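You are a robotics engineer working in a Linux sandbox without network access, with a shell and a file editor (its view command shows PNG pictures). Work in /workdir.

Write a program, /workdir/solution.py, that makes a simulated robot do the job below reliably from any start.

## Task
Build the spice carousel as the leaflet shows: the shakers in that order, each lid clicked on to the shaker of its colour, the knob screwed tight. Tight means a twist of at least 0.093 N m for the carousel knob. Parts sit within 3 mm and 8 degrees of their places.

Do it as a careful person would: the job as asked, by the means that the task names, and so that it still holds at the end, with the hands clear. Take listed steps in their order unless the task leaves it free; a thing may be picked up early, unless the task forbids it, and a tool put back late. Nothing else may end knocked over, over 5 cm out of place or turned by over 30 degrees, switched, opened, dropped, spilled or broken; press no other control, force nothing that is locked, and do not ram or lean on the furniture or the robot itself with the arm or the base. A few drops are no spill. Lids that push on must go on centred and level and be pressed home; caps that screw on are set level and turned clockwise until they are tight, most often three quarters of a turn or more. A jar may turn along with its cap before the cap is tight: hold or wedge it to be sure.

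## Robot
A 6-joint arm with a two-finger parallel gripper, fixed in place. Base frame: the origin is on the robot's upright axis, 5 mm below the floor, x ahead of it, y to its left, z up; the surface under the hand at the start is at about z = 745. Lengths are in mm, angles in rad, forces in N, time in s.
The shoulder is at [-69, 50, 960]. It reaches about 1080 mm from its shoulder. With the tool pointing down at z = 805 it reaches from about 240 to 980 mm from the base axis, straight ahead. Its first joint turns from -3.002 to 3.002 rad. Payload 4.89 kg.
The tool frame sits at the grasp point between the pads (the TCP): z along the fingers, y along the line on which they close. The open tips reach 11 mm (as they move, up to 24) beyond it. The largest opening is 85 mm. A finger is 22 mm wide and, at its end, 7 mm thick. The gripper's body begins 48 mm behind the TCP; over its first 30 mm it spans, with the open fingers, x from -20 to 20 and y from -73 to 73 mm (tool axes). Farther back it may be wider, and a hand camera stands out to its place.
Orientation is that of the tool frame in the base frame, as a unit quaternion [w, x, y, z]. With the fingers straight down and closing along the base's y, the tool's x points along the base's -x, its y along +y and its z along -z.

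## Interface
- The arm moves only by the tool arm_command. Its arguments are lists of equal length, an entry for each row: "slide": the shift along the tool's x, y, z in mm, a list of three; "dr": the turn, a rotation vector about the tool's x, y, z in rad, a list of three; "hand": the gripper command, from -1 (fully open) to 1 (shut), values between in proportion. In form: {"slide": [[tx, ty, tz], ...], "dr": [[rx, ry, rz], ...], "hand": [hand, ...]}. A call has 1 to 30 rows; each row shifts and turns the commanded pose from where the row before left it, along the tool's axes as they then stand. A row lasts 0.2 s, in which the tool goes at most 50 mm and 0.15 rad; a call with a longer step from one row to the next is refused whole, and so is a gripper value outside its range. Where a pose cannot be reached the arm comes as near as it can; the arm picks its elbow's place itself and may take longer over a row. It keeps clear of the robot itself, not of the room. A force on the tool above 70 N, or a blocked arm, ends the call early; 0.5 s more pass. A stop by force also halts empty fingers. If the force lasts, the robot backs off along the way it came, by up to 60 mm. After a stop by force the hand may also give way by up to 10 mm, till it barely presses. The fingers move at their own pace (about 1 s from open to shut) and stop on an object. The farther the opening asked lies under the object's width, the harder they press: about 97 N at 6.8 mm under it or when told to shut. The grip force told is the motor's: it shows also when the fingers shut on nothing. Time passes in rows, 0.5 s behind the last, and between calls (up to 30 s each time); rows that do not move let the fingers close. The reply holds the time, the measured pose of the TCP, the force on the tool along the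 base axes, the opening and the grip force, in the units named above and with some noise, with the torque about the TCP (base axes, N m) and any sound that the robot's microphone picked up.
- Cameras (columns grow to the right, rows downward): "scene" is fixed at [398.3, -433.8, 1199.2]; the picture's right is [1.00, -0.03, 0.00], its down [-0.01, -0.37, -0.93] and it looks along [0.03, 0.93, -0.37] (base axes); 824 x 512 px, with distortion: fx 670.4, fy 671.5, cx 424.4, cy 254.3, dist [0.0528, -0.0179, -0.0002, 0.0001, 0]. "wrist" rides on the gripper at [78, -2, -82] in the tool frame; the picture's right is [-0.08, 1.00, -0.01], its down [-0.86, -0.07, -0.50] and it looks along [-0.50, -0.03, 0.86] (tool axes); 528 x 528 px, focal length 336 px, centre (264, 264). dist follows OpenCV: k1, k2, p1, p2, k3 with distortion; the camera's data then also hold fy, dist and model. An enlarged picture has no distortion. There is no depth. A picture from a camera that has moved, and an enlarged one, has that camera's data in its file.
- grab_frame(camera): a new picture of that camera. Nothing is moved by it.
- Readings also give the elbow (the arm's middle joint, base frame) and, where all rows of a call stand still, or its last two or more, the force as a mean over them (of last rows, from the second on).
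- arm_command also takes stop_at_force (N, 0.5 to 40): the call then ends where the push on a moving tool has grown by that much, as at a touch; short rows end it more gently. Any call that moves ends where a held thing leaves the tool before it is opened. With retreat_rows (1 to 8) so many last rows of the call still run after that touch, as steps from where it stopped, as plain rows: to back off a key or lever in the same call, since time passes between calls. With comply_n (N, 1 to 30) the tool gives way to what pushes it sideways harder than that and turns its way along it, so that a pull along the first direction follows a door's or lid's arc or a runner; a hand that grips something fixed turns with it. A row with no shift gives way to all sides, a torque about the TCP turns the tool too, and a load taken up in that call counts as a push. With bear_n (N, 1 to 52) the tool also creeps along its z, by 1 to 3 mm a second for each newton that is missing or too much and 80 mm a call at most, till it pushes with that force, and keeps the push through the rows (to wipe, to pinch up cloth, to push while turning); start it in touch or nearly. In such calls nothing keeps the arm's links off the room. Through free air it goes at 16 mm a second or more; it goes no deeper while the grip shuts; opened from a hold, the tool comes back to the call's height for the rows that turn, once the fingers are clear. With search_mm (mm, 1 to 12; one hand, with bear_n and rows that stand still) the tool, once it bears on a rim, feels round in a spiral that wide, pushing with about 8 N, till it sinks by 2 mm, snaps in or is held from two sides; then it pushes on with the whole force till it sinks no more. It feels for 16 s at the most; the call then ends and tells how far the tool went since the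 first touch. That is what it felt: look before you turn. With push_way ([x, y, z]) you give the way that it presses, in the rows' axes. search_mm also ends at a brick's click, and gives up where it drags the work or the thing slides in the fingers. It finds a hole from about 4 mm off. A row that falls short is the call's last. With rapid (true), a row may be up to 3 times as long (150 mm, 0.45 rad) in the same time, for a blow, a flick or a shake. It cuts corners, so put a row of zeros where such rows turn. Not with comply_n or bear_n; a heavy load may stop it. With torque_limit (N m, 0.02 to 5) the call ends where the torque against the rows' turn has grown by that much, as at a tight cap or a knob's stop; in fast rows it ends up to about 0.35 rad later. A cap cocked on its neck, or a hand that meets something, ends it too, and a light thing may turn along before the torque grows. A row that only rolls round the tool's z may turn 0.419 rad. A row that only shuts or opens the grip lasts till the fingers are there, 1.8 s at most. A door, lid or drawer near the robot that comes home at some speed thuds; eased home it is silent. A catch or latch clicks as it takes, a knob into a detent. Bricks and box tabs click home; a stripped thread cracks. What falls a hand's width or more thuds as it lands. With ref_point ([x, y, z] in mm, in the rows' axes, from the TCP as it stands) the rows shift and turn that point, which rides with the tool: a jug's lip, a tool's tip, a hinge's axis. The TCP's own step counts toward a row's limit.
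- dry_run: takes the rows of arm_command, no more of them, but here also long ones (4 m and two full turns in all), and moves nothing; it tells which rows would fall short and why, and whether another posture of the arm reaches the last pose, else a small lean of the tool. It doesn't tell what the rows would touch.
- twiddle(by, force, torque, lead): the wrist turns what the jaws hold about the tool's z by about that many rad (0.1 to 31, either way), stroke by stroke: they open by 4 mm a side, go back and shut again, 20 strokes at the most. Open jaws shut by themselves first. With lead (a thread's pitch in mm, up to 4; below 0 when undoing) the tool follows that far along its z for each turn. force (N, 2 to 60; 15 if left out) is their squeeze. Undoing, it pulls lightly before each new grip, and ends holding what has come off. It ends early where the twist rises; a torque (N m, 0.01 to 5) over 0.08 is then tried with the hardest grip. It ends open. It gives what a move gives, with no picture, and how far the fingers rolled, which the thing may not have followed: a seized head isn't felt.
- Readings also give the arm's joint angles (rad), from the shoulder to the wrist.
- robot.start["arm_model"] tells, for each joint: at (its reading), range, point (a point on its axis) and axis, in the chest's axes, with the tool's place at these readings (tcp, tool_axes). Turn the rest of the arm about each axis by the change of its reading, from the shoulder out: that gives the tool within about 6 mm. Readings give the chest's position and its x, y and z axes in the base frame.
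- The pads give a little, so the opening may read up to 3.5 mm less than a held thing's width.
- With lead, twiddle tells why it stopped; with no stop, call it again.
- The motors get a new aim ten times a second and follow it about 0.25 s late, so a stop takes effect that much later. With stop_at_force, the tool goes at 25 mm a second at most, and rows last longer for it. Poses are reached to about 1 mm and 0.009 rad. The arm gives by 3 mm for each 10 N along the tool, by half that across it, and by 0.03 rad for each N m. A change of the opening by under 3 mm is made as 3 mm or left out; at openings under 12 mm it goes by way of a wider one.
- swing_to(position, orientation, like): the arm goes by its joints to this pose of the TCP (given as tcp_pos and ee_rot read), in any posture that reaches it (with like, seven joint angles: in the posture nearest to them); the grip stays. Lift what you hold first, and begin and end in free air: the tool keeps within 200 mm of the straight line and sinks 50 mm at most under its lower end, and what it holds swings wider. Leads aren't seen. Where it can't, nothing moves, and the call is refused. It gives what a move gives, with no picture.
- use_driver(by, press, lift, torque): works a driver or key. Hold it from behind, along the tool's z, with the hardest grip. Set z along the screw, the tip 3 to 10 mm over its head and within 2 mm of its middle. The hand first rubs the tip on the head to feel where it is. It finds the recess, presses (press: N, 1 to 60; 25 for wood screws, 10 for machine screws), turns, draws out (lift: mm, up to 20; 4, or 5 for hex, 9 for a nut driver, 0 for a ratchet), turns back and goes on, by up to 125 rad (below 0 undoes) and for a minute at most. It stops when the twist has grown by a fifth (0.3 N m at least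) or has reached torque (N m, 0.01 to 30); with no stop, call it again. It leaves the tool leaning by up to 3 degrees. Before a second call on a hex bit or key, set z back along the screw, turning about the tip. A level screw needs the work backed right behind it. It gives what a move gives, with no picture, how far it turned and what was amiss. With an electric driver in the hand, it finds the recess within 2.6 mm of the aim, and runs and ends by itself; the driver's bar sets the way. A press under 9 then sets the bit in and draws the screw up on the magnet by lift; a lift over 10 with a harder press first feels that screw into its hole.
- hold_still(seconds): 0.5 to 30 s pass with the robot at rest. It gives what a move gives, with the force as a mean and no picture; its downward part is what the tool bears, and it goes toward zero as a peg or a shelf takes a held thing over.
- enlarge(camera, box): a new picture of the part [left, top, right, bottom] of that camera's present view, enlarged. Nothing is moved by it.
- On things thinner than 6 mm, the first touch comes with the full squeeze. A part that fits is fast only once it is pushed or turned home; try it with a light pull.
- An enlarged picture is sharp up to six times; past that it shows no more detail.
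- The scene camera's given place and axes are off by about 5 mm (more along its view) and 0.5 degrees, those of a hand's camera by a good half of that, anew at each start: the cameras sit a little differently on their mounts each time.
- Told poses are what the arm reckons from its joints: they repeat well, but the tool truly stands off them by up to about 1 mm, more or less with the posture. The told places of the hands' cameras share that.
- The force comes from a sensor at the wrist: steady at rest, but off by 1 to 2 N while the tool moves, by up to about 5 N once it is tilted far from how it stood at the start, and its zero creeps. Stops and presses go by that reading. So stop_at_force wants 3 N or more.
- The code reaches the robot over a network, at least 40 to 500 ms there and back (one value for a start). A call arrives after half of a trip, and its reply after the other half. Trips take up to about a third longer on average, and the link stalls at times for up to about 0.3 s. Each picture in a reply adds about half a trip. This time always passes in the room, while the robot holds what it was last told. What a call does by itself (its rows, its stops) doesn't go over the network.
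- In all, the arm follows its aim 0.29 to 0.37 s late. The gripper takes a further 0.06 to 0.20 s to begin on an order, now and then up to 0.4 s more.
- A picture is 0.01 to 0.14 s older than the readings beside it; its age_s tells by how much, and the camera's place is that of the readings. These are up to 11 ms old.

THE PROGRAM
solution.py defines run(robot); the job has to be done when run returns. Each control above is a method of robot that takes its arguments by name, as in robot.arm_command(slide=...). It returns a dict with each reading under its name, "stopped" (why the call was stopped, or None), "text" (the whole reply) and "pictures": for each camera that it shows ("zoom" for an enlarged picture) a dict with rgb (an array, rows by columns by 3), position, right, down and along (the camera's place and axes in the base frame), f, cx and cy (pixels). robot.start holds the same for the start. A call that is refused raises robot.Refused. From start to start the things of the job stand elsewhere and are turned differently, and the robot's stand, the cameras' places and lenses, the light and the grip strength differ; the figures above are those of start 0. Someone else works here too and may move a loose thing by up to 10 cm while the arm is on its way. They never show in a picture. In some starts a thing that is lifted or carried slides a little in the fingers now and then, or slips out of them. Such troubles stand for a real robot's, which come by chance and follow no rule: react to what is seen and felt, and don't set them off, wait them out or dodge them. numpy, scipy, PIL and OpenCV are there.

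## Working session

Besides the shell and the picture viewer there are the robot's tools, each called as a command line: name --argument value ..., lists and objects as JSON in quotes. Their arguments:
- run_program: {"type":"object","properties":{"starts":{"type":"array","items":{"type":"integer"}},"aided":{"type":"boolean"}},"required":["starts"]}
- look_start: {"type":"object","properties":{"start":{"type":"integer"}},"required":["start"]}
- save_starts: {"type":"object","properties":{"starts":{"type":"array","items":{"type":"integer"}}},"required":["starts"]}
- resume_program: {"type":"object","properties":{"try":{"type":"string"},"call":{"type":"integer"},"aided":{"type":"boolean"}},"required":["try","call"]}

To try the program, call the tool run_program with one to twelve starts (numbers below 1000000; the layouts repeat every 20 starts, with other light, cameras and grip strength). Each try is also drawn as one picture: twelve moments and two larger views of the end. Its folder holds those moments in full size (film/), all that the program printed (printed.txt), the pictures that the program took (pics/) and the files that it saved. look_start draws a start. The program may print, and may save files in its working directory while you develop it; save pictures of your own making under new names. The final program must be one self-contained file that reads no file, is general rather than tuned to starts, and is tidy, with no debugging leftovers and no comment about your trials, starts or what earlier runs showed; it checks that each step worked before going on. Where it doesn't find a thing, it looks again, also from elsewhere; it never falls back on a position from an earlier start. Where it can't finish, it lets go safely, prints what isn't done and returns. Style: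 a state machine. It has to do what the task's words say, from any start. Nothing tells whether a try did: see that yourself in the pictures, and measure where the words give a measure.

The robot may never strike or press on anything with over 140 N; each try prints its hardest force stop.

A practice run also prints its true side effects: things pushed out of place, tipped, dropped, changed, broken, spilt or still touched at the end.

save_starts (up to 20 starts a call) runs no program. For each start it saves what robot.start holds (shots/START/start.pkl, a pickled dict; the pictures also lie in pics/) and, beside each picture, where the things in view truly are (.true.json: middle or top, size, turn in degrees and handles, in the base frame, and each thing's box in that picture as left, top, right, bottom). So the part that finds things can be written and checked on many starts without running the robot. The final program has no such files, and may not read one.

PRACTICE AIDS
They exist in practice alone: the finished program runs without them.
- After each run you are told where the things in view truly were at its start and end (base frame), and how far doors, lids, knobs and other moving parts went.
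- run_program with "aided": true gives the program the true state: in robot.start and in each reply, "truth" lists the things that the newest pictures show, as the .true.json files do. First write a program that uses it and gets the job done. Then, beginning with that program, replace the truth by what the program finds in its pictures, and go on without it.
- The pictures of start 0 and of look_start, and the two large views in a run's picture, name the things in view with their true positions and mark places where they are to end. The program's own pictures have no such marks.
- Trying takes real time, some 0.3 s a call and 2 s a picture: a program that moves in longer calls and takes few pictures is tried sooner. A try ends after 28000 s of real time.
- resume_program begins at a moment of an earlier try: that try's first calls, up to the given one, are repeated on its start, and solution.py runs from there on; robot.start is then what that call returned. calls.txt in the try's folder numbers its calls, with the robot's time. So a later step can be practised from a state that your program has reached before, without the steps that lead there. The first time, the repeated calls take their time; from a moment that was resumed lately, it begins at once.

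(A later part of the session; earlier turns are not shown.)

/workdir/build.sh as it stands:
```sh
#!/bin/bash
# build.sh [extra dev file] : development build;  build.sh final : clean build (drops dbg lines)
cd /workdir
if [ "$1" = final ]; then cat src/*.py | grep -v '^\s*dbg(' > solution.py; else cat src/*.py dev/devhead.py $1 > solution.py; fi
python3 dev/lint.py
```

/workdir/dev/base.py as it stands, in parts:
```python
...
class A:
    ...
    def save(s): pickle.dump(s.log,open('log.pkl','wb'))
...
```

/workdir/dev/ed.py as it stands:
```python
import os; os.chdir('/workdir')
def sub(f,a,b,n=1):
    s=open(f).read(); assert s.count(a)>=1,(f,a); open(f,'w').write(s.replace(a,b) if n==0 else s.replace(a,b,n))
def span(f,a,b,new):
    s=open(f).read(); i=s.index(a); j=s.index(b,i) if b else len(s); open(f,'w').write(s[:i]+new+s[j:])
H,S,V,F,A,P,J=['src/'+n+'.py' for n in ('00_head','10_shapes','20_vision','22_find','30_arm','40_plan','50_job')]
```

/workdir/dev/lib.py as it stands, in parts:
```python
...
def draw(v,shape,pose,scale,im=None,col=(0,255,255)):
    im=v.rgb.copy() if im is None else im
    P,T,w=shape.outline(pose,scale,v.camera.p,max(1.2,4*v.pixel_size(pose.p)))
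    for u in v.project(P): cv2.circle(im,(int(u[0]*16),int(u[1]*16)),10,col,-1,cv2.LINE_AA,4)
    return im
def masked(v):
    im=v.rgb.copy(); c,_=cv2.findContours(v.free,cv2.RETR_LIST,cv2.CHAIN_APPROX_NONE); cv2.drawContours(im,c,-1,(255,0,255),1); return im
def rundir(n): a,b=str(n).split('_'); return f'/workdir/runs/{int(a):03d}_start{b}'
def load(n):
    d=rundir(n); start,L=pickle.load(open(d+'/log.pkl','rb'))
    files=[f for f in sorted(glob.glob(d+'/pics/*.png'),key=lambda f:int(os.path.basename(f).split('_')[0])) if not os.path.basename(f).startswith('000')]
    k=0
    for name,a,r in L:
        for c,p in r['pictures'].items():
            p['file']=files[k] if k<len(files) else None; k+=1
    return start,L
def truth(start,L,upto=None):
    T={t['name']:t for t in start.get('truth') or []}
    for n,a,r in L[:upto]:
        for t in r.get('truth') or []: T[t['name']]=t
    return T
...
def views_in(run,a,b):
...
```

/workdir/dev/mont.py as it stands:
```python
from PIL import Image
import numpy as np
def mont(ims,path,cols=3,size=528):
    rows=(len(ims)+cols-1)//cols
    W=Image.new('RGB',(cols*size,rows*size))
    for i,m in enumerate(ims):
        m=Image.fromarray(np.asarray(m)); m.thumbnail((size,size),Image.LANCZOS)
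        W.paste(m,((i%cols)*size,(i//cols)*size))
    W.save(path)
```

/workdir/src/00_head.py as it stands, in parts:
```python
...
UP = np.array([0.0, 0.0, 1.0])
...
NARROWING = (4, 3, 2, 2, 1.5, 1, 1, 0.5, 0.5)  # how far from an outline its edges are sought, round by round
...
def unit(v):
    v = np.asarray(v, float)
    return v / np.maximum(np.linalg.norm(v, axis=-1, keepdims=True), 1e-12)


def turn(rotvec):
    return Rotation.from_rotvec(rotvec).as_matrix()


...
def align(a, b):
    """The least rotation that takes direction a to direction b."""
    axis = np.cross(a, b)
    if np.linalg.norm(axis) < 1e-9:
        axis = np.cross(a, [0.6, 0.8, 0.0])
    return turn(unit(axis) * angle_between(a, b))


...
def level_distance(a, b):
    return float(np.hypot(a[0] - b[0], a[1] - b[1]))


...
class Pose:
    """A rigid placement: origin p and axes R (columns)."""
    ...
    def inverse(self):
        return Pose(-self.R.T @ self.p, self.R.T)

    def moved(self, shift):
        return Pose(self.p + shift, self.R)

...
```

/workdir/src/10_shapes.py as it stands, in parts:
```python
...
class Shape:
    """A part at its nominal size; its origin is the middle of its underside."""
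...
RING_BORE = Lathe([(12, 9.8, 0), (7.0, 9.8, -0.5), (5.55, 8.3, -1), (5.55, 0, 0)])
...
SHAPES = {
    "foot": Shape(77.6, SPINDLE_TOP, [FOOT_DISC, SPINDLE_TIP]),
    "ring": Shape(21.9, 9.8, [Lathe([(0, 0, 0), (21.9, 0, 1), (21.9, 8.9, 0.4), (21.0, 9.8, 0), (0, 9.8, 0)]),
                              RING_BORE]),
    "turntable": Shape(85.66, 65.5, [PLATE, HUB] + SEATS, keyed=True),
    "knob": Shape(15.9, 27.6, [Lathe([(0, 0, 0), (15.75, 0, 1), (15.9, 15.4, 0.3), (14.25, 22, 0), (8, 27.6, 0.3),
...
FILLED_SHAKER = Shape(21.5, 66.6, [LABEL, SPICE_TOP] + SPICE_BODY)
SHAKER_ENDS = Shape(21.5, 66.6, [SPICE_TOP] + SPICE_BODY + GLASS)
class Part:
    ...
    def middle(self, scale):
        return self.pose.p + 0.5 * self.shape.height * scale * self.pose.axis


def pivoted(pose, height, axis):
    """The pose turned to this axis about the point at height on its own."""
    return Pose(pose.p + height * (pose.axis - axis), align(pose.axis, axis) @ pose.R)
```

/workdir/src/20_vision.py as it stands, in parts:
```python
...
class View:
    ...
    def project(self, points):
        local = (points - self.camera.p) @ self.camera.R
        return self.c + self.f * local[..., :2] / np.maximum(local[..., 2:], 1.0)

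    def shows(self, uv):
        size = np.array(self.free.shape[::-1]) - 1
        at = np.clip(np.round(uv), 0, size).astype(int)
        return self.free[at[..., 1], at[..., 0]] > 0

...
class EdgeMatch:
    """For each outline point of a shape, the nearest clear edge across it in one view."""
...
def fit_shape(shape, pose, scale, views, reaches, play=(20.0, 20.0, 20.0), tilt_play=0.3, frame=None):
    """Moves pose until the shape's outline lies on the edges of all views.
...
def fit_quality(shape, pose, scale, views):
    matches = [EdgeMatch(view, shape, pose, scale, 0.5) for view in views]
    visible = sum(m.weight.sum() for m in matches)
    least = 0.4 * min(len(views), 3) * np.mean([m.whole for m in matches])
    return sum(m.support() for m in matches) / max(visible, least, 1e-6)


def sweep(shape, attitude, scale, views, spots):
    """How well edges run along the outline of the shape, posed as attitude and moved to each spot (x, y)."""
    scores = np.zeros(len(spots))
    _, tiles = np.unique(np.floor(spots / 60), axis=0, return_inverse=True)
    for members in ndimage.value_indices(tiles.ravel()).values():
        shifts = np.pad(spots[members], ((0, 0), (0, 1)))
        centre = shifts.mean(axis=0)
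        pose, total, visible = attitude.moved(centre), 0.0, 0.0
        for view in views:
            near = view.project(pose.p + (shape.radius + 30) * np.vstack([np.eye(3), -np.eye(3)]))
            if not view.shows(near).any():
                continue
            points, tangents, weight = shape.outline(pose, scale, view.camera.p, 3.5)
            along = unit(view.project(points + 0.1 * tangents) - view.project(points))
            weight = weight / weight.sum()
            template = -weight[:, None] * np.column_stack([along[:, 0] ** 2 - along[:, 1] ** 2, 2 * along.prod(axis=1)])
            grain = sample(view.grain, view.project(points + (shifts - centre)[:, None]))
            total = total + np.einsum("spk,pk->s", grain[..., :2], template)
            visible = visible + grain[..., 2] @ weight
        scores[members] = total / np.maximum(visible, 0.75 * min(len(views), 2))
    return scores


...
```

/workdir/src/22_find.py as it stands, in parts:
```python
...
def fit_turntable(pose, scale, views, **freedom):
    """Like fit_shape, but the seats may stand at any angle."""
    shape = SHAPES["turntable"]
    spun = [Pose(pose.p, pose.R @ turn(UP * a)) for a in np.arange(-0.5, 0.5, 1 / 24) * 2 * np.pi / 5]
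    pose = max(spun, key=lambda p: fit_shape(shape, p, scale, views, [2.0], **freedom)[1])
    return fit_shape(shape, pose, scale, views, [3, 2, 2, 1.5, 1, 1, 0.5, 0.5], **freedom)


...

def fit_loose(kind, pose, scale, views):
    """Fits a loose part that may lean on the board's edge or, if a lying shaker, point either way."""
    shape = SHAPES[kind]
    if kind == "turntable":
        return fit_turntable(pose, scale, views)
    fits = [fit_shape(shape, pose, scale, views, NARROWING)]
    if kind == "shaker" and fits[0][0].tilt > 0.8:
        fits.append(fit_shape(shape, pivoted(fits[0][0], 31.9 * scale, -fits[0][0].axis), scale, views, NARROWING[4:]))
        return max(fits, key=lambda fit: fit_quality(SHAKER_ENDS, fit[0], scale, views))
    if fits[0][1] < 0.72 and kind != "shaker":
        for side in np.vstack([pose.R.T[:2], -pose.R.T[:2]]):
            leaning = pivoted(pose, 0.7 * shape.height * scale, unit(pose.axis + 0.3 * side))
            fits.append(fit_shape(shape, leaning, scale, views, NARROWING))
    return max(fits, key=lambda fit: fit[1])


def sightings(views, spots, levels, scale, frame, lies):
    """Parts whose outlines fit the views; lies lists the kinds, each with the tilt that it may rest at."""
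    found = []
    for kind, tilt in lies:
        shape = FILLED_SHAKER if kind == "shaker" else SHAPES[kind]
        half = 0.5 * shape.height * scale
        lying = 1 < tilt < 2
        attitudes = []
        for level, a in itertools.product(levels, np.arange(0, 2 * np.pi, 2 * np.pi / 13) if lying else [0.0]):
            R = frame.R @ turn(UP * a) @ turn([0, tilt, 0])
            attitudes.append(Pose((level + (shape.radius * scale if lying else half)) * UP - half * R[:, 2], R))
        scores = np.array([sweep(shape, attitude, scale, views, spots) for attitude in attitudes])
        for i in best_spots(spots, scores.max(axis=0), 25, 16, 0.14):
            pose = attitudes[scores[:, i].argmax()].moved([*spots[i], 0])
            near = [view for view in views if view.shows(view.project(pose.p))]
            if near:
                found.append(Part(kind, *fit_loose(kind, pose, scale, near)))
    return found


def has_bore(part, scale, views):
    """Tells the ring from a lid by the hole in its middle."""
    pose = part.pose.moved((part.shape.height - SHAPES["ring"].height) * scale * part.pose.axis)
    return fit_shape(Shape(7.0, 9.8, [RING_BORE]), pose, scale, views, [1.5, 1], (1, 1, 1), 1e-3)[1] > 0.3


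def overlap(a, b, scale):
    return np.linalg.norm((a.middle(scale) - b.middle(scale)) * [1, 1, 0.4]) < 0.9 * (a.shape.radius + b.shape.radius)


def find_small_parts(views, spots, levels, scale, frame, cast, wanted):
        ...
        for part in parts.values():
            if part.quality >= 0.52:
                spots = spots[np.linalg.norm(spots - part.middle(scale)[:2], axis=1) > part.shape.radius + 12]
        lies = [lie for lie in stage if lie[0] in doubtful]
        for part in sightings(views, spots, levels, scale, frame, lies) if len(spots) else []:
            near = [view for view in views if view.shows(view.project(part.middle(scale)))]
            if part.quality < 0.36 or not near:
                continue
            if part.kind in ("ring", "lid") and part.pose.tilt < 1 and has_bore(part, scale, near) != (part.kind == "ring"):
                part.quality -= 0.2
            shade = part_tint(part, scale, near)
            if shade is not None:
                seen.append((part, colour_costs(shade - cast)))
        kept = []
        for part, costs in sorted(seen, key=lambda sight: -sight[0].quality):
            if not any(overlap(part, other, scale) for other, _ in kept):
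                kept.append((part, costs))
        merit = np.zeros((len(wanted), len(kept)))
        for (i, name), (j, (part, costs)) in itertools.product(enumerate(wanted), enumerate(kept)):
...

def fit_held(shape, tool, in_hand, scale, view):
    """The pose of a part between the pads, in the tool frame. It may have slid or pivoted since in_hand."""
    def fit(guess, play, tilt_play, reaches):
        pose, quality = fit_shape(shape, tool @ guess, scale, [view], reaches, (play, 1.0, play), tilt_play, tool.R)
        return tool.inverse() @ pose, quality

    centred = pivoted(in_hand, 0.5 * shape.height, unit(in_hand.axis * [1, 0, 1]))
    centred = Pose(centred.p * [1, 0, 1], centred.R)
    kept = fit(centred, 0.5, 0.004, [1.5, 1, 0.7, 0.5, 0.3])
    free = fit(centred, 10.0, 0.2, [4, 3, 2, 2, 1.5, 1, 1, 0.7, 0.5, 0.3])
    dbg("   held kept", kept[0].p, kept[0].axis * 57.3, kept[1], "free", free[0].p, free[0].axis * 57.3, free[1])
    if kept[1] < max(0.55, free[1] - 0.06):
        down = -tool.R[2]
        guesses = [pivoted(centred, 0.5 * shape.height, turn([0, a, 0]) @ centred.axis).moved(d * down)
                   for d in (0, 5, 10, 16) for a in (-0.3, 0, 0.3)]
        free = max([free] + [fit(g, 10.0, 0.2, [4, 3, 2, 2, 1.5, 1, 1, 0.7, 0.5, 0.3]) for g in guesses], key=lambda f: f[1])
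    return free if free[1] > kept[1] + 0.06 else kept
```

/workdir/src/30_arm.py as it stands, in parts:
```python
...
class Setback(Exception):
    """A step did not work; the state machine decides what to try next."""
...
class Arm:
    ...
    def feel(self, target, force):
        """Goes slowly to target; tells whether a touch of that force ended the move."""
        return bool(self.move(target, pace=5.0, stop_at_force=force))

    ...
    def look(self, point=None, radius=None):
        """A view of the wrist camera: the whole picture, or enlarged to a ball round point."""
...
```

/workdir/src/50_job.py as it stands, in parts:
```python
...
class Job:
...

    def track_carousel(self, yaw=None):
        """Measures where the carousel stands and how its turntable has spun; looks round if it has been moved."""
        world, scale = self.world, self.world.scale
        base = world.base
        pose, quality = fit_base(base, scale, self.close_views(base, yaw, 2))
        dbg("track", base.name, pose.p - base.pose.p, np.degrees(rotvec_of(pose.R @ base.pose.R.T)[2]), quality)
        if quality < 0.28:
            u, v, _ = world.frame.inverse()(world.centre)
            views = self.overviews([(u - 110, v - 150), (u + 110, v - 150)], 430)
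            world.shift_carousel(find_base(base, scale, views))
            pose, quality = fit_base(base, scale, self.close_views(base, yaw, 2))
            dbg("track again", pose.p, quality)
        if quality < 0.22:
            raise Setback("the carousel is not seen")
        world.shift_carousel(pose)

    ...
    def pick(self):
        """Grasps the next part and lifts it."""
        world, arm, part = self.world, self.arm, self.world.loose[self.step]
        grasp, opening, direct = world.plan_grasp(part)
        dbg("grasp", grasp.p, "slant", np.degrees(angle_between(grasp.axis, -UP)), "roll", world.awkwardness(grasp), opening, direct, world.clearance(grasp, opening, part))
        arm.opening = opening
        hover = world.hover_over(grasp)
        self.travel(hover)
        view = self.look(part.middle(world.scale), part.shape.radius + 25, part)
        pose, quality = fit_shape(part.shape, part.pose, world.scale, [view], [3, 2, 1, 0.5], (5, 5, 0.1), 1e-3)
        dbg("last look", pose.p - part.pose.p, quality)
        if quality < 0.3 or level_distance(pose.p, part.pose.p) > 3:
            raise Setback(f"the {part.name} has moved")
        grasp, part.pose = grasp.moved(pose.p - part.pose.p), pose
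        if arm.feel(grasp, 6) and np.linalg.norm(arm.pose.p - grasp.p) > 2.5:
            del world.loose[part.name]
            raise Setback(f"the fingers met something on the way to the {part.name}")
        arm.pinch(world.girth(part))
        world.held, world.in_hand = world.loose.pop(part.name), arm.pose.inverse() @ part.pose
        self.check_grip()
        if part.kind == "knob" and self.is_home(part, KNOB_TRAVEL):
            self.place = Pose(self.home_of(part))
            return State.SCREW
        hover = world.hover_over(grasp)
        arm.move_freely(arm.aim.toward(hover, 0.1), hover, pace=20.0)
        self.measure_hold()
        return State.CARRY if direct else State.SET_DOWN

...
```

```bash
cd /workdir && for r in 013_start1 013_start12 013_start2; do grep -E "locate .* shaker|hold .* shaker" runs/$r/dbg.txt | cut -c1-175; done | awk 'NR<=60'
```

```text
[184] locate red shaker [610.41 400.08 747.06] 0.51 0.72 moved [-1.12 -0.06 -0.77] above board 0.74
[190] hold red shaker [ 1.27 -0.83 46.65] [ 0.  0. -1.] -> [ 1.43  0.1  47.01] [ 0. -0. -1.] 0.8 40.1 40.83
[194] hold red shaker [ 1.43  0.1  47.01] [ 0. -0. -1.] -> [ 1.38  0.09 46.98] [ 0. -0. -1.] 0.8 40.1 40.83
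[208] locate green shaker [356.33 425.82 757.51] 90.12 0.68 moved [-0.   -0.23  1.51] above board 11.19
[214] hold green shaker [-35.21   0.7   30.72] [ 0.88  0.   -0.47] -> [-36.97   0.01  31.46] [ 0.89  0.   -0.45] 0.87 39.5 40.83
[216] hold green shaker [-36.97   0.01  31.46] [ 0.89  0.   -0.45] -> [-35.01   0.18  37.09] [ 0.86 -0.   -0.51] 0.91 39.5 40.83
[226] locate green shaker [215.83 648.13 746.63] 0.49 0.71 moved [-0.01  0.25  1.26] above board 0.31
[232] hold green shaker [ 0.09 -0.04 48.18] [-0. -0. -1.] -> [ 0.15  0.17 48.17] [-0.  0. -1.] 0.78 40.1 40.83
[236] hold green shaker [ 0.15  0.17 48.17] [-0.  0. -1.] -> [ 0.13  0.13 48.16] [ 0.  0. -1.] 0.79 40.1 40.83
[251] locate yellow shaker [523.3  528.77 746.37] 0.73 0.71 moved [-0.75 -0.74 -1.84] above board 0.05
[257] hold yellow shaker [-1.03  0.67 48.14] [ 0. -0. -1.] -> [-0.95  0.12 48.  ] [ 0.  0. -1.] 0.79 40.5 40.83
[261] hold yellow shaker [-0.95  0.12 48.  ] [ 0.  0. -1.] -> [-1.01  0.14 47.97] [ 0.  0. -1.] 0.76 40.5 40.83
[276] locate black shaker [579.2  600.92 746.39] 0.5 0.71 moved [-0.02 -0.14 -0.92] above board 0.07
[282] hold black shaker [ 0.27  0.83 46.92] [-0. -0. -1.] -> [ 0.18  0.13 46.8 ] [-0.  0. -1.] 0.8 40.5 40.83
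[286] hold black shaker [ 0.18  0.13 46.8 ] [-0.  0. -1.] -> [ 0.12  0.11 46.82] [-0. -0. -1.] 0.79 40.5 40.83
[302] locate blue shaker [726.87 448.58 758.34] 90.78 0.82 moved [-1.32 -0.1   0.38] above board 12.02
[308] hold blue shaker [32.08  1.14 36.04] [-0.81 -0.   -0.58] -> [31.8   0.19 36.01] [-0.81 -0.   -0.58] 0.9 39.5 40.83
[310] hold blue shaker [31.8   0.19 36.01] [-0.81 -0.   -0.58] -> [31.72  0.17 36.18] [-0.81 -0.   -0.58] 0.88 39.5 40.83
[320] locate blue shaker [572.92 497.25 747.37] 0.68 0.68 moved [-0.29  0.34  0.28] above board 1.05
[327] hold blue shaker [-0.63  0.23 47.74] [ 0. -0. -1.] -> [-0.45  0.22 48.05] [ 0.  0. -1.] 0.73 40.1 40.83
[334] hold blue shaker [-0.45  0.22 48.05] [ 0.  0. -1.] -> [-0.54  0.18 48.23] [ 0.  0. -1.] 0.77 40.1 40.83
[344] locate blue shaker [573.81 497.33 747.23] 0.51 0.66 moved [-0.   -0.02  0.27] above board 0.91
[350] hold blue shaker [ 0.45 -0.93 48.08] [-0.  0. -1.] -> [ 0.44  0.14 48.24] [ 0.  0. -1.] 0.72 40.5 40.83
[354] hold blue shaker [ 0.44  0.14 48.24] [ 0.  0. -1.] -> [ 0.29  0.13 48.48] [ 0.  0. -1.] 0.79 40.5 40.83
[203] locate red shaker [ 546.2  -211.21  740.51] 0.45 0.71 moved [ 0.75  0.44 -0.92] above board 0.66
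[210] hold red shaker [ 1.16  0.26 48.01] [-0. -0. -1.] -> [ 1.17  0.02 47.76] [-0.  0. -1.] 0.81 40.5 41.64
[214] hold red shaker [ 1.17  0.02 47.76] [-0.  0. -1.] -> [ 1.26  0.   47.53] [ 0.  0. -1.] 0.8 40.5 41.64
[231] locate green shaker [678.5  -96.4  740.39] 0.63 0.72 moved [ 0.19  0.32 -0.71] above board 0.55
[238] hold green shaker [-0.08  0.61 48.61] [ 0. -0. -1.] -> [ 0.05 -0.03 48.38] [ 0. -0. -1.] 0.77 40.8 41.64
[242] hold green shaker [ 0.05 -0.03 48.38] [ 0. -0. -1.] -> [ 0.66 -0.18 52.01] [-0.    0.01 -1.  ] 0.81 40.5 41.64
[259] locate yellow shaker [ 448.38 -170.23  752.3 ] 90.12 0.69 moved [ 0.46  0.74 -1.16] above board 12.46
[266] hold yellow shaker [-33.12   0.64  12.27] [1.   0.01 0.  ] -> [-33.47   0.13  12.39] [1. 0. 0.] 0.82 41.2 41.64
[268] hold yellow shaker [-33.47   0.13  12.39] [1. 0. 0.] -> [-33.63   0.08  12.53] [ 1. -0.  0.] 0.82 41.2 41.64
[278] locate yellow shaker [ 610.15 -178.58  761.05] 90.13 0.71 moved [0.22 1.28 0.02] above board 21.2
[285] hold yellow shaker [-29.95   1.26  41.63] [ 0.72 -0.01 -0.7 ] -> [-25.51   0.02  35.8 ] [ 0.73 -0.   -0.69] 0.98 40.8 41.64
[287] hold yellow shaker [-25.51   0.02  35.8 ] [ 0.73 -0.   -0.69] -> [-25.52  -0.19  35.74] [ 0.73 -0.   -0.69] 0.96 40.8 41.64
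[297] locate yellow shaker [ 609.61 -181.81  747.7 ] 2.81 0.63 moved [ 1.2  -0.63 -0.74] above board 7.85
[304] hold yellow shaker [ 0.57  0.   48.76] [ 0. -0. -1.] -> [ 0.66 -0.06 48.7 ] [ 0. -0. -1.] 0.56 41.2 41.64
[308] hold yellow shaker [ 0.66 -0.06 48.7 ] [ 0. -0. -1.] -> [ 0.75  0.01 48.54] [ 0.  0. -1.] 0.6 41.2 41.64
[312] hold yellow shaker [ 0.75  0.01 48.54] [ 0.  0. -1.] -> [ 0.87 -0.02 48.34] [ 0.  0. -1.] 0.59 41.2 41.64
[321] hold yellow shaker [ 0.87 -0.02 48.34] [ 0.  0. -1.] -> [ 0.93  0.02 48.3 ] [ 0.  0. -1.] 0.61 41.2 41.64
[324] hold yellow shaker [ 0.93  0.02 48.3 ] [ 0.  0. -1.] -> [ 1.03 -0.02 48.17] [ 0.  0. -1.] 0.59 41.2 41.64
[327] hold yellow shaker [ 1.03 -0.02 48.17] [ 0.  0. -1.] -> [ 0.02 -0.02 55.92] [-0.01  0.   -1.  ] 0.82 41.2 41.64
[337] locate yellow shaker [ 684.53 -178.03  740.33] 0.45 0.75 moved [-0.52  0.45 -0.26] above board 0.48
[344] hold yellow shaker [-0.59  0.74 48.19] [-0.  0. -1.] -> [-0.64  0.01 47.86] [-0.  0. -1.] 0.8 41.2 41.64
[348] hold yellow shaker [-0.64  0.01 47.86] [-0.  0. -1.] -> [-0.48  0.01 47.7 ] [-0.  0. -1.] 0.78 41.2 41.64
[363] locate black shaker [ 816.89 -285.03  753.16] 90.91 0.81 moved [ 0.23  0.32 -0.23] above board 13.31
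[370] hold black shaker [31.62 -0.71 11.35] [-1.  0. -0.] -> [31.72  0.02 11.31] [-1. -0. -0.] 0.74 40.5 41.64
[372] hold black shaker [31.72  0.02 11.31] [-1. -0. -0.] -> [31.83  0.04 11.3 ] [-1.  0. -0.] 0.66 40.5 41.64
[382] locate black shaker [ 715.95 -194.59  761.27] 89.94 0.71 moved [-1.32  1.01 -0.6 ] above board 21.43
[389] hold black shaker [-28.68   0.01  41.42] [ 0.72 -0.   -0.7 ] -> [-24.24  -0.    36.43] [ 0.73 -0.   -0.69] 0.83 40.8 41.64
[391] hold black shaker [-24.24  -0.    36.43] [ 0.73 -0.   -0.69] -> [-24.27   0.01  36.39] [ 0.73  0.   -0.69] 0.87 40.8 41.64
[401] locate black shaker [ 686.62 -194.47  748.11] 2.21 0.67 moved [ 0.84 -0.11 -0.18] above board 8.26
[408] hold black shaker [ 0.33  0.09 48.73] [ 0.  0. -1.] -> [-0.07 -0.09 55.86] [ 0.  0. -1.] 0.81 40.8 41.64
[412] hold black shaker [-0.07 -0.09 55.86] [ 0.  0. -1.] -> [-0.08 -0.02 55.86] [ 0.  0. -1.] 0.8 40.8 41.64
[429] locate blue shaker [ 670.1  -340.7   732.58] 0.23 0.75 moved [-0.55  0.98 -0.47] above board -7.27
[436] hold blue shaker [-0.07  0.98 48.73] [ 0. -0. -1.] -> [-0.04  0.02 48.9 ] [ 0.  0. -1.] 0.78 40.8 41.64
[443] hold blue shaker [-0.04  0.02 48.9 ] [ 0.  0. -1.] -> [ 0.12 -0.23 54.53] [-0.    0.01 -1.  ] 0.81 40.5 41.64
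[453] locate blue shaker [ 671.95 -211.23  741.09] 0.13 0.67 moved [-0.51 -0.01 -0.09] above board 1.24
[460] hold blue shaker [-0.27  0.   47.72] [ 0.    0.01 -1.  ] -> [-0.23  0.03 47.72] [ 0.  0. -1.] 0.75 40.8 41.64
```

```bash
cd /workdir && cat > dev/t10.py <<'EOF'
exec(open('dev/lib.py').read())
ims=[]
for c,ps,ax in ((285,([-29.95,0,41.63],[-25.51,0.02,35.8]),[0.73,0,-0.69]),(304,([0,0,55.9],[0.66,-0.06,48.7]),[0,0,-1])):
    j,V=views_in('13_12',c-1,c); v=V[0]; w=j.world
    for p in ps:
        pose=v.tool@Pose(p,align(UP,unit(ax)))
        pose,q=fit_shape(SHAPES['shaker'],pose,w.scale,[v],[1,.7,.5],(2,1,2),0.02,v.tool.R)
        print(c,(v.tool.inverse()@pose).p,q,fit_quality(SHAKER_ENDS,pose,w.scale,[v]),fit_quality(FILLED_SHAKER,pose,w.scale,[v]))
        ims.append(cv2.resize(draw(v,SHAPES['shaker'],pose,w.scale,masked(v)),(450,450)))
Image.fromarray(np.hstack(ims)).save('v/r.png')
EOF
python3 dev/t10.py; dev/seg 013_start12 278 297
```

```text
285 [-30.    -0.06  41.16] 0.8297934608970259 0.6741101022157645 0.7721791214621023
285 [-25.44  -0.09  35.8 ] 0.9713272012973919 0.43255344614532876 0.7281503796163862
304 [-0.36 -0.07 55.91] 0.8193945085358955 0.6266709967353575 0.7525540268481454
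304 [ 1.04 -0.07 48.45] 0.578459505385095 0.3814026213860133 0.47189513982072845
[278] locate yellow shaker [ 610.15 -178.58  761.05] 90.13 0.71 moved [0.22 1.28 0.02] above board 21.2
[278] grasp [ 564.57 -159.71  769.48] slant 44.29 roll 0.12 57.64 False 36.88
[280] last look [-0.03  0.32  0.  ] 0.79
[285] hold yellow shaker [-29.95   1.26  41.63] [ 0.72 -0.01 -0.7 ] -> [-25.51   0.02  35.8 ] [ 0.73 -0.   -0.69] 0.98 40.8 41.64
[287] hold yellow shaker [-25.51   0.02  35.8 ] [ 0.73 -0.   -0.69] -> [-25.52  -0.19  35.74] [ 0.73 -0.   -0.69] 0.96 40.8 41.64
[289] set down 8.59
[297] locate yellow shaker [ 609.61 -181.81  747.7 ] 2.81 0.63 moved [ 1.2  -0.63 -0.74] above board 7.85
[297] grasp [ 607.16 -180.93  795.7 ] slant 0.0 roll 0.03 57.64 True 49.85
```

View /workdir/v/r.png

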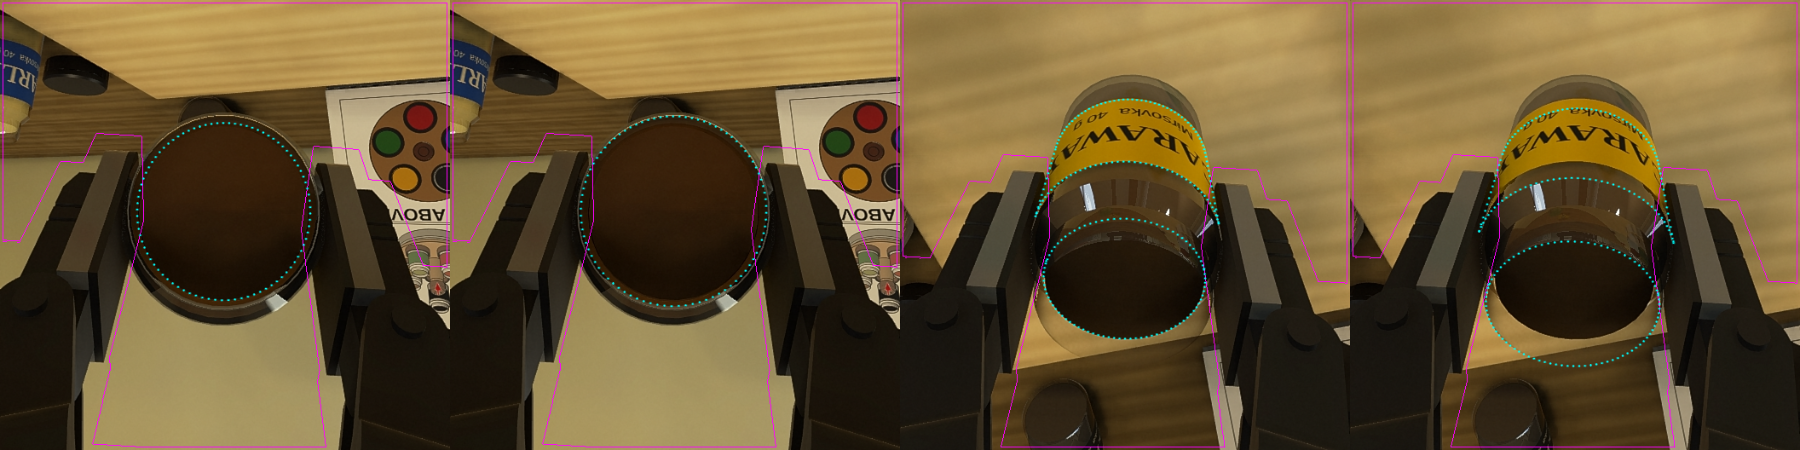

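```bash
cd /workdir && cat > /tmp/e2.py <<'EOF'
exec(open('/workdir/dev/ed.py').read())
span(F,'def fit_loose','def sightings','''def rate_fit(shape, pose, quality, scale, views):
    """A fit's merit among rivals. A shaker's label fits in several places, so its ends count as well."""
    if shape is not SHAPES["shaker"]:
        return quality
    return 0.35 * quality + 0.65 * fit_quality(SHAKER_ENDS, pose, scale, views)


def fit_loose(kind, pose, scale, views):
    """Fits a loose part that may lean on the board's edge or, if a lying shaker, point either way."""
    shape = SHAPES[kind]
    if kind == "turntable":
        return fit_turntable(pose, scale, views)
    first, quality = fit_shape(shape, pose, scale, views, NARROWING)
    fits = [(first, quality)]
    if kind == "shaker" and quality > 0.3:
        rivals = [first.moved(d * first.axis) for d in (-7, 7)]
        if first.tilt > 0.8:
            rivals.append(pivoted(first, 31.9 * scale, -first.axis))
        fits += [fit_shape(shape, rival, scale, views, NARROWING[3:]) for rival in rivals]
    elif kind != "shaker" and quality < 0.72:
        for side in np.vstack([pose.R.T[:2], -pose.R.T[:2]]):
            leaning = pivoted(pose, 0.7 * shape.height * scale, unit(pose.axis + 0.3 * side))
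            fits.append(fit_shape(shape, leaning, scale, views, NARROWING))
    return max(fits, key=lambda fit: rate_fit(shape, *fit, scale, views))


''')
span(F,'def fit_held',None,'''def fit_held(shape, tool, in_hand, scale, view):
    """The pose of a part between the pads, in the tool frame, and its quality. It may have slid or pivoted."""
    def fit(guess, play=10.0, tilt_play=0.2, reaches=NARROWING + (0.3,)):
        pose, quality = fit_shape(shape, tool @ guess, scale, [view], reaches, (play, 1.0, play), tilt_play, tool.R)
        return rate_fit(shape, pose, quality, scale, [view]), tool.inverse() @ pose, quality

    centred = pivoted(in_hand, 0.5 * shape.height, unit(in_hand.axis * [1, 0, 1]))
    centred = Pose(centred.p * [1, 0, 1], centred.R)
    kept, free = fit(centred, 0.5, 0.004, (1.5, 1, 0.7, 0.5, 0.3)), fit(centred)
    dbg("   held kept", kept[1].p, kept[1].axis * 57.3, kept[0], "free", free[1].p, free[1].axis * 57.3, free[0])
    if kept[0] < max(0.6, free[0] - 0.06):
        down = -tool.R[2]
        guesses = [pivoted(centred, 0.5 * shape.height, turn([0, a, 0]) @ centred.axis).moved(d * down)
                   for d in (-7, 0, 6, 11, 17) for a in (-0.3, 0, 0.3)]
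        free = max([free] + [fit(guess) for guess in guesses], key=lambda rival: rival[0])
    return (free if free[0] > kept[0] + 0.06 else kept)[1:]


''')
EOF
python3 /tmp/e2.py; cat > dev/t11.py <<'EOF'
exec(open('dev/lib.py').read())
import re
def dbg(*a): pass
for run in ('13_12','13_1'):
  d=open(rundir(run)+'/dbg.txt').read().split('\n')
  for l in d:
    m=re.match(r'\[(\d+)\] hold (\w+) shaker (.*)',l)
    if m:
        c=int(m.group(1)); x=np.array([float(t) for t in re.findall(r'-?\d+\.?\d*',m.group(3))])
        j,V=views_in(run,c-1,c); v=V[0]
        p,q=fit_held(SHAPES['shaker'],v.tool,Pose(x[:3],align(UP,unit(x[3:6]))),j.world.scale,v)
        print(c,m.group(2),x[:3],'was',x[6:9],'now',p.p,round(q,2),round(rate_fit(SHAPES['shaker'],v.tool@p,q,j.world.scale,[v]),2),'***'*int(np.linalg.norm(p.p-x[6:9])>1.5))
    m=re.match(r'\[(\d+)\] locate (\w+) shaker (.*)',l)
    if m:
        c=int(m.group(1)); j,V=views_in(run,c-6,c); part=j.world.loose[m.group(2)+' shaker']
        p,q=fit_loose('shaker',part.pose,j.world.scale,V[-3:]); print(c,'LOC',m.group(2),m.group(3)[:24],p.p,round(q,2))
EOF
python3 dev/t11.py | grep -E 'LOC|\*\*\*|blue'
```

```text
203 LOC red [ 546.2  -211.21  740.51 [ 546.2  -211.21  740.51] 0.71
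231 LOC green [678.5  -96.4  740.39] 0 [678.5  -96.4  740.39] 0.72
259 LOC yellow [ 448.38 -170.23  752.3  [ 448.38 -170.23  752.3 ] 0.69
278 LOC yellow [ 610.15 -178.58  761.05 [ 610.15 -178.58  761.05] 0.71
285 yellow [-29.95   1.26  41.63] was [-25.51   0.02  35.8 ] now [-29.72  -0.15  41.75] 0.82 0.71 ***
287 yellow [-25.51   0.02  35.8 ] was [-25.52  -0.19  35.74] now [-29.53   0.03  40.93] 0.98 0.81 ***
297 LOC yellow [ 609.61 -181.81  747.7  [ 609.73 -182.02  740.27] 0.66
304 yellow [ 0.57  0.   48.76] was [ 0.66 -0.06 48.7 ] now [-0.37 -0.12 55.9 ] 0.82 0.7 ***
308 yellow [ 0.66 -0.06 48.7 ] was [ 0.75  0.01 48.54] now [-0.22 -0.04 55.73] 0.76 0.6 ***
312 yellow [ 0.75  0.01 48.54] was [ 0.87 -0.02 48.34] now [-0.06  0.01 55.66] 0.78 0.61 ***
321 yellow [ 0.87 -0.02 48.34] was [ 0.93  0.02 48.3 ] now [ 0.06 -0.07 55.73] 0.77 0.61 ***
324 yellow [ 0.93  0.02 48.3 ] was [ 1.03 -0.02 48.17] now [ 0.06  0.04 55.6 ] 0.78 0.6 ***
337 LOC yellow [ 684.53 -178.03  740.33 [ 684.53 -178.03  740.33] 0.75
363 LOC black [ 816.89 -285.03  753.16 [ 816.89 -285.03  753.16] 0.81
382 LOC black [ 715.95 -194.59  761.27 [ 715.95 -194.59  761.27] 0.71
389 black [-28.68   0.01  41.42] was [-24.24  -0.    36.43] now [-14.25   0.04  48.9 ] 0.76 0.61 ***
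391 black [-24.24  -0.    36.43] was [-24.27   0.01  36.39] now [-29.22   0.01  43.07] 0.96 0.79 ***
401 LOC black [ 686.62 -194.47  748.11 [ 685.   -194.37  740.63] 0.7
429 LOC blue [ 670.1  -340.7   732.58 [ 670.1  -340.7   732.58] 0.75
436 blue [-0.07  0.98 48.73] was [-0.04  0.02 48.9 ] now [-0.04  0.01 48.9 ] 0.77 0.62 
443 blue [-0.04  0.02 48.9 ] was [ 0.12 -0.23 54.53] now [ 0.08 -0.21 54.53] 0.8 0.59 
453 LOC blue [ 671.95 -211.23  741.09 [ 671.95 -211.23  741.09] 0.67
460 blue [-0.27  0.   47.72] was [-0.23  0.03 47.72] now [-0.17  0.02 47.74] 0.74 0.54 
464 blue [-0.23  0.03 47.72] was [-0.18  0.11 47.64] now [-0.11  0.09 47.67] 0.75 0.61 
184 LOC red [610.41 400.08 747.06] 0 [610.41 400.08 747.06] 0.72
208 LOC green [356.33 425.82 757.51] 9 [356.33 425.82 757.51] 0.68
214 green [-35.21   0.7   30.72] was [-36.97   0.01  31.46] now [-35.43   0.03  30.8 ] 0.7 0.64 ***
226 LOC green [215.83 648.13 746.63] 0 [215.83 648.13 746.63] 0.71
251 LOC yellow [523.3  528.77 746.37] 0 [523.3  528.77 746.37] 0.71
276 LOC black [579.2  600.92 746.39] 0 [579.2  600.92 746.39] 0.71
302 LOC blue [726.87 448.58 758.34] 9 [726.87 448.58 758.34] 0.82
308 blue [32.08  1.14 36.04] was [31.8   0.19 36.01] now [31.85  0.19 35.99] 0.9 0.64 
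310 blue [31.8   0.19 36.01] was [31.72  0.17 36.18] now [31.78  0.16 36.14] 0.88 0.68 
320 LOC blue [572.92 497.25 747.37] 0 [572.92 497.25 747.37] 0.68
327 blue [-0.63  0.23 47.74] was [-0.45  0.22 48.05] now [-0.42  0.22 48.07] 0.73 0.55 
334 blue [-0.45  0.22 48.05] was [-0.54  0.18 48.23] now [-0.48  0.18 48.26] 0.77 0.56 
344 LOC blue [573.81 497.33 747.23] 0 [573.81 497.33 747.23] 0.66
350 blue [ 0.45 -0.93 48.08] was [ 0.44  0.14 48.24] now [ 0.43  0.15 48.23] 0.72 0.54 
354 blue [ 0.44  0.14 48.24] was [ 0.29  0.13 48.48] now [ 0.31  0.14 48.49] 0.78 0.6 
```

```bash
cd /workdir && cat > dev/t10.py <<'EOF'
exec(open('dev/lib.py').read())
ims=[]
j,V=views_in('13_12',388,389); v=V[0]; w=j.world
ih=Pose([-28.68,0,41.42],align(UP,unit([0.72,0,-0.7])))
p,q=fit_held(SHAPES['shaker'],v.tool,ih,w.scale,v); print(p.p,p.axis,q)
for pp in (ih,p):
    print(fit_quality(SHAPES['shaker'],v.tool@pp,w.scale,[v]),fit_quality(SHAKER_ENDS,v.tool@pp,w.scale,[v]))
    ims.append(cv2.resize(draw(v,SHAKER_ENDS,v.tool@pp,w.scale,np.clip(masked(v)*2.0,0,255).astype(np.uint8)),(600,600)))
Image.fromarray(np.hstack(ims)).save('v/r.png')
EOF
python3 dev/t10.py
```

```text
   held kept [-28.74   0.07  41.49] [ 41.09   0.   -39.94] 0.51 free [-24.41   0.02  36.11] [ 41.94  -0.12 -39.04] 0.54
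[-14.25   0.04  48.9 ] [ 0.49 -0.   -0.87] 0.7634944045059665
0.6039417898075061 0.4591992072763148
0.7634944045059665 0.5310390852056598
```

View /workdir/v/r.png

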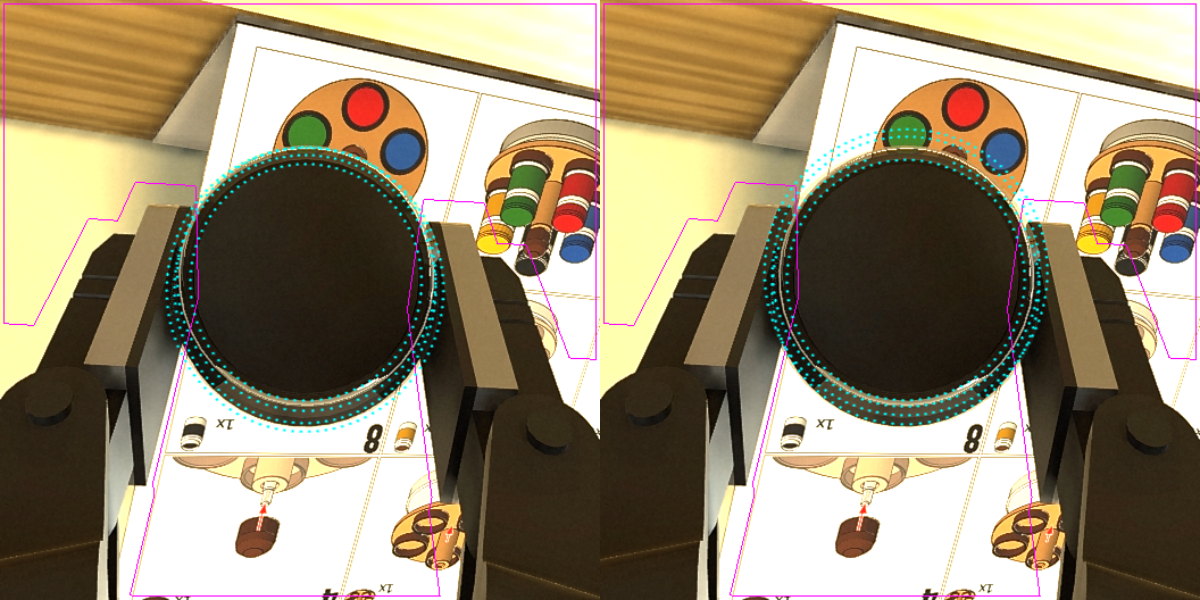

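```bash
cd /workdir && cat > /tmp/e3.py <<'EOF'
exec(open('/workdir/dev/ed.py').read())
sub(F,'''        return rate_fit(shape, pose, quality, scale, [view]), tool.inverse() @ pose, quality
''','''        ends = np.outer([0, shape.height], UP)
        strayed = np.linalg.norm(pose(ends) - (tool @ centred)(ends), axis=1).max()
        return rate_fit(shape, pose, quality, scale, [view]) - 0.005 * strayed, tool.inverse() @ pose, quality
''')
sub(F,'''            if part.kind in ("ring", "lid") and part.pose.tilt < 1 and has_bore(part, scale, near) != (part.kind == "ring"):
                part.quality -= 0.2
''','''            if part.kind == "ring" and part.pose.tilt < 1:
                part.quality += 0.1 if has_bore(part, scale, near) else -0.2
''')
span(F,'def has_bore','def overlap','''def has_bore(ring, scale, views):
    """Tells the ring from a lid by the hole in its middle."""
    return fit_shape(Shape(7.0, 9.8, [RING_BORE]), ring.pose, scale, views, [1.5, 1], (1, 1, 1), 1e-3)[1] > 0.3


''')
EOF
python3 /tmp/e3.py; python3 dev/t11.py | grep -E '\*\*\*'
cat > dev/t12.py <<'EOF'
exec(open('dev/lib.py').read())
import re
for run in ('13_1','13_2','13_12','13_13','12_0'):
    d=open(rundir(run)+'/dbg.txt').read()
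    a=int(re.search(r'\[(\d+)\] STATE SURVEY',d).group(1)); b=int(re.search(r'\[(\d+)\] STATE LOCATE',d).group(1))
    j,V=views_in(run,a,b); w=j.world; s,L=load(run); T=truth(s,L,b); o=[]
    for n,t in T.items():
        if n.split()[-1] in('ring','lid'):
            c=np.array(t['centre']); near=[v for v in V if v.shows(v.project(c))]
            p,q=fit_loose('ring',Pose(c-5*UP),w.scale,near); p2,q2=fit_loose('lid',Pose(c-7*UP),w.scale,near)
            o.append('%s r%.2f l%.2f b%.2f'%(n[:6],q,q2,fit_shape(Shape(7.0, 9.8, [RING_BORE]), p, w.scale, near, [1.5, 1], (1, 1, 1), 1e-3)[1]))
    print(run,' | '.join(o))
EOF
python3 dev/t12.py
```

```text
285 yellow [-29.95   1.26  41.63] was [-25.51   0.02  35.8 ] now [-29.72  -0.15  41.75] 0.82 0.71 ***
287 yellow [-25.51   0.02  35.8 ] was [-25.52  -0.19  35.74] now [-29.53   0.03  40.93] 0.98 0.81 ***
304 yellow [ 0.57  0.   48.76] was [ 0.66 -0.06 48.7 ] now [-0.37 -0.12 55.9 ] 0.82 0.7 ***
308 yellow [ 0.66 -0.06 48.7 ] was [ 0.75  0.01 48.54] now [-0.22 -0.04 55.73] 0.76 0.6 ***
312 yellow [ 0.75  0.01 48.54] was [ 0.87 -0.02 48.34] now [-0.06  0.01 55.66] 0.78 0.61 ***
321 yellow [ 0.87 -0.02 48.34] was [ 0.93  0.02 48.3 ] now [ 0.06 -0.07 55.73] 0.77 0.61 ***
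389 black [-28.68   0.01  41.42] was [-24.24  -0.    36.43] now [-28.74   0.07  41.49] 0.61 0.51 ***
391 black [-24.24  -0.    36.43] was [-24.27   0.01  36.39] now [-29.22   0.01  43.07] 0.96 0.79 ***
214 green [-35.21   0.7   30.72] was [-36.97   0.01  31.46] now [-35.43   0.03  30.8 ] 0.7 0.64 ***
13_1 bearin r0.72 l0.71 b0.60 | red sh r0.52 l0.66 b0.04 | green  r0.53 l0.59 b0.04 | yellow r0.54 l0.68 b0.02 | black  r0.49 l0.66 b0.02 | blue s r0.44 l0.60 b0.02
13_2 bearin r0.83 l0.73 b0.76 | red sh r0.58 l0.79 b0.04 | green  r0.54 l0.72 b0.02 | yellow r0.64 l0.82 b0.02 | black  r0.58 l0.78 b0.02 | blue s r0.60 l0.76 b0.02
13_12 bearin r0.72 l0.69 b0.64 | red sh r0.51 l0.72 b0.00 | green  r0.47 l0.70 b0.00 | yellow r0.54 l0.74 b0.01 | black  r0.45 l0.65 b0.00 | blue s r0.56 l0.73 b0.01
13_13 bearin r0.74 l0.78 b0.52 | red sh r0.50 l0.59 b0.00 | green  r0.49 l0.59 b0.00 | yellow r0.56 l0.69 b0.00 | black  r0.48 l0.59 b0.00 | blue s r0.50 l0.60 b0.00
12_0 bearin r0.58 l0.55 b0.48 | red sh r0.48 l0.61 b0.01 | green  r0.52 l0.64 b0.01 | yellow r0.52 l0.64 b0.02 | black  r0.51 l0.64 b0.02 | blue s r0.49 l0.62 b0.01
```

```bash
cd /workdir && cat > /tmp/e4.py <<'EOF'
exec(open('/workdir/dev/ed.py').read())
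sub(F,'+= 0.1 if has_bore','+= 0.2 if has_bore')
sub(V,'''def sweep(''','''def share_in_view(shape, pose, scale, view):
    match = EdgeMatch(view, shape, pose, scale, 0.5)
    return match.weight.sum() / match.whole


def sweep(''')
span(J,'''        view = self.look(part.middle(world.scale), part.shape.radius + 25, part)''','''        if arm.feel(grasp, 6)''','''        shift = self.last_look(part)
        grasp, part.pose = grasp.moved(shift), part.pose.moved(shift)
''')
sub(J,'''    def track_carousel(''','''    def last_look(self, part):
        """Just before a grasp: how far the part is from where it was measured, if the camera can see it from here."""
        scale = self.world.scale
        view = self.look(part.middle(scale), part.shape.radius + 25, part)
        if share_in_view(part.shape, part.pose, scale, view) < 0.5:
            return np.zeros(3)
        pose, quality = fit_shape(part.shape, part.pose, scale, [view], [3, 2, 1, 0.5], (5, 5, 0.1), 1e-3)
        dbg("last look", pose.p - part.pose.p, quality)
        if quality < 0.3 or level_distance(pose.p, part.pose.p) > 3:
            raise Setback(f"the {part.name} has moved")
        return pose.p - part.pose.p

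    def track_carousel(''')
EOF
python3 /tmp/e4.py; ./build.sh; python3 dev/plan_test.py layouts
```

```text
0 -
1 . . . . (1.1). . . (0.8). . (0.4). . . . 0.3s
2 . . . . . . . (0.2). (0.2). . . . . 0.3s
3 -
4 . . . . . . . . . . . . . 0.2s
5 -
6 -
7 . . . . . . . . . . . . . 0.2s
8 . . . . . . . . . . . . . 0.2s
9 . . . . (0.8). . . . . . . . . 0.2s
10 . . . . . . . . . . . . (0.2). 0.3s
11 . . . . . . . . . . (0.2). . . 0.2s
12 . . . . . (0.7). (1.6)(0.8). . . . . . . 0.3s
13 -
14 -
15 -
16 . . . . . . (0.8). (0.8). . . . . . 0.3s
17 -
18 . . . . . . . . . . . . . 0.2s
19 . . . . . . . . . . . (0.2). . 0.3s
```

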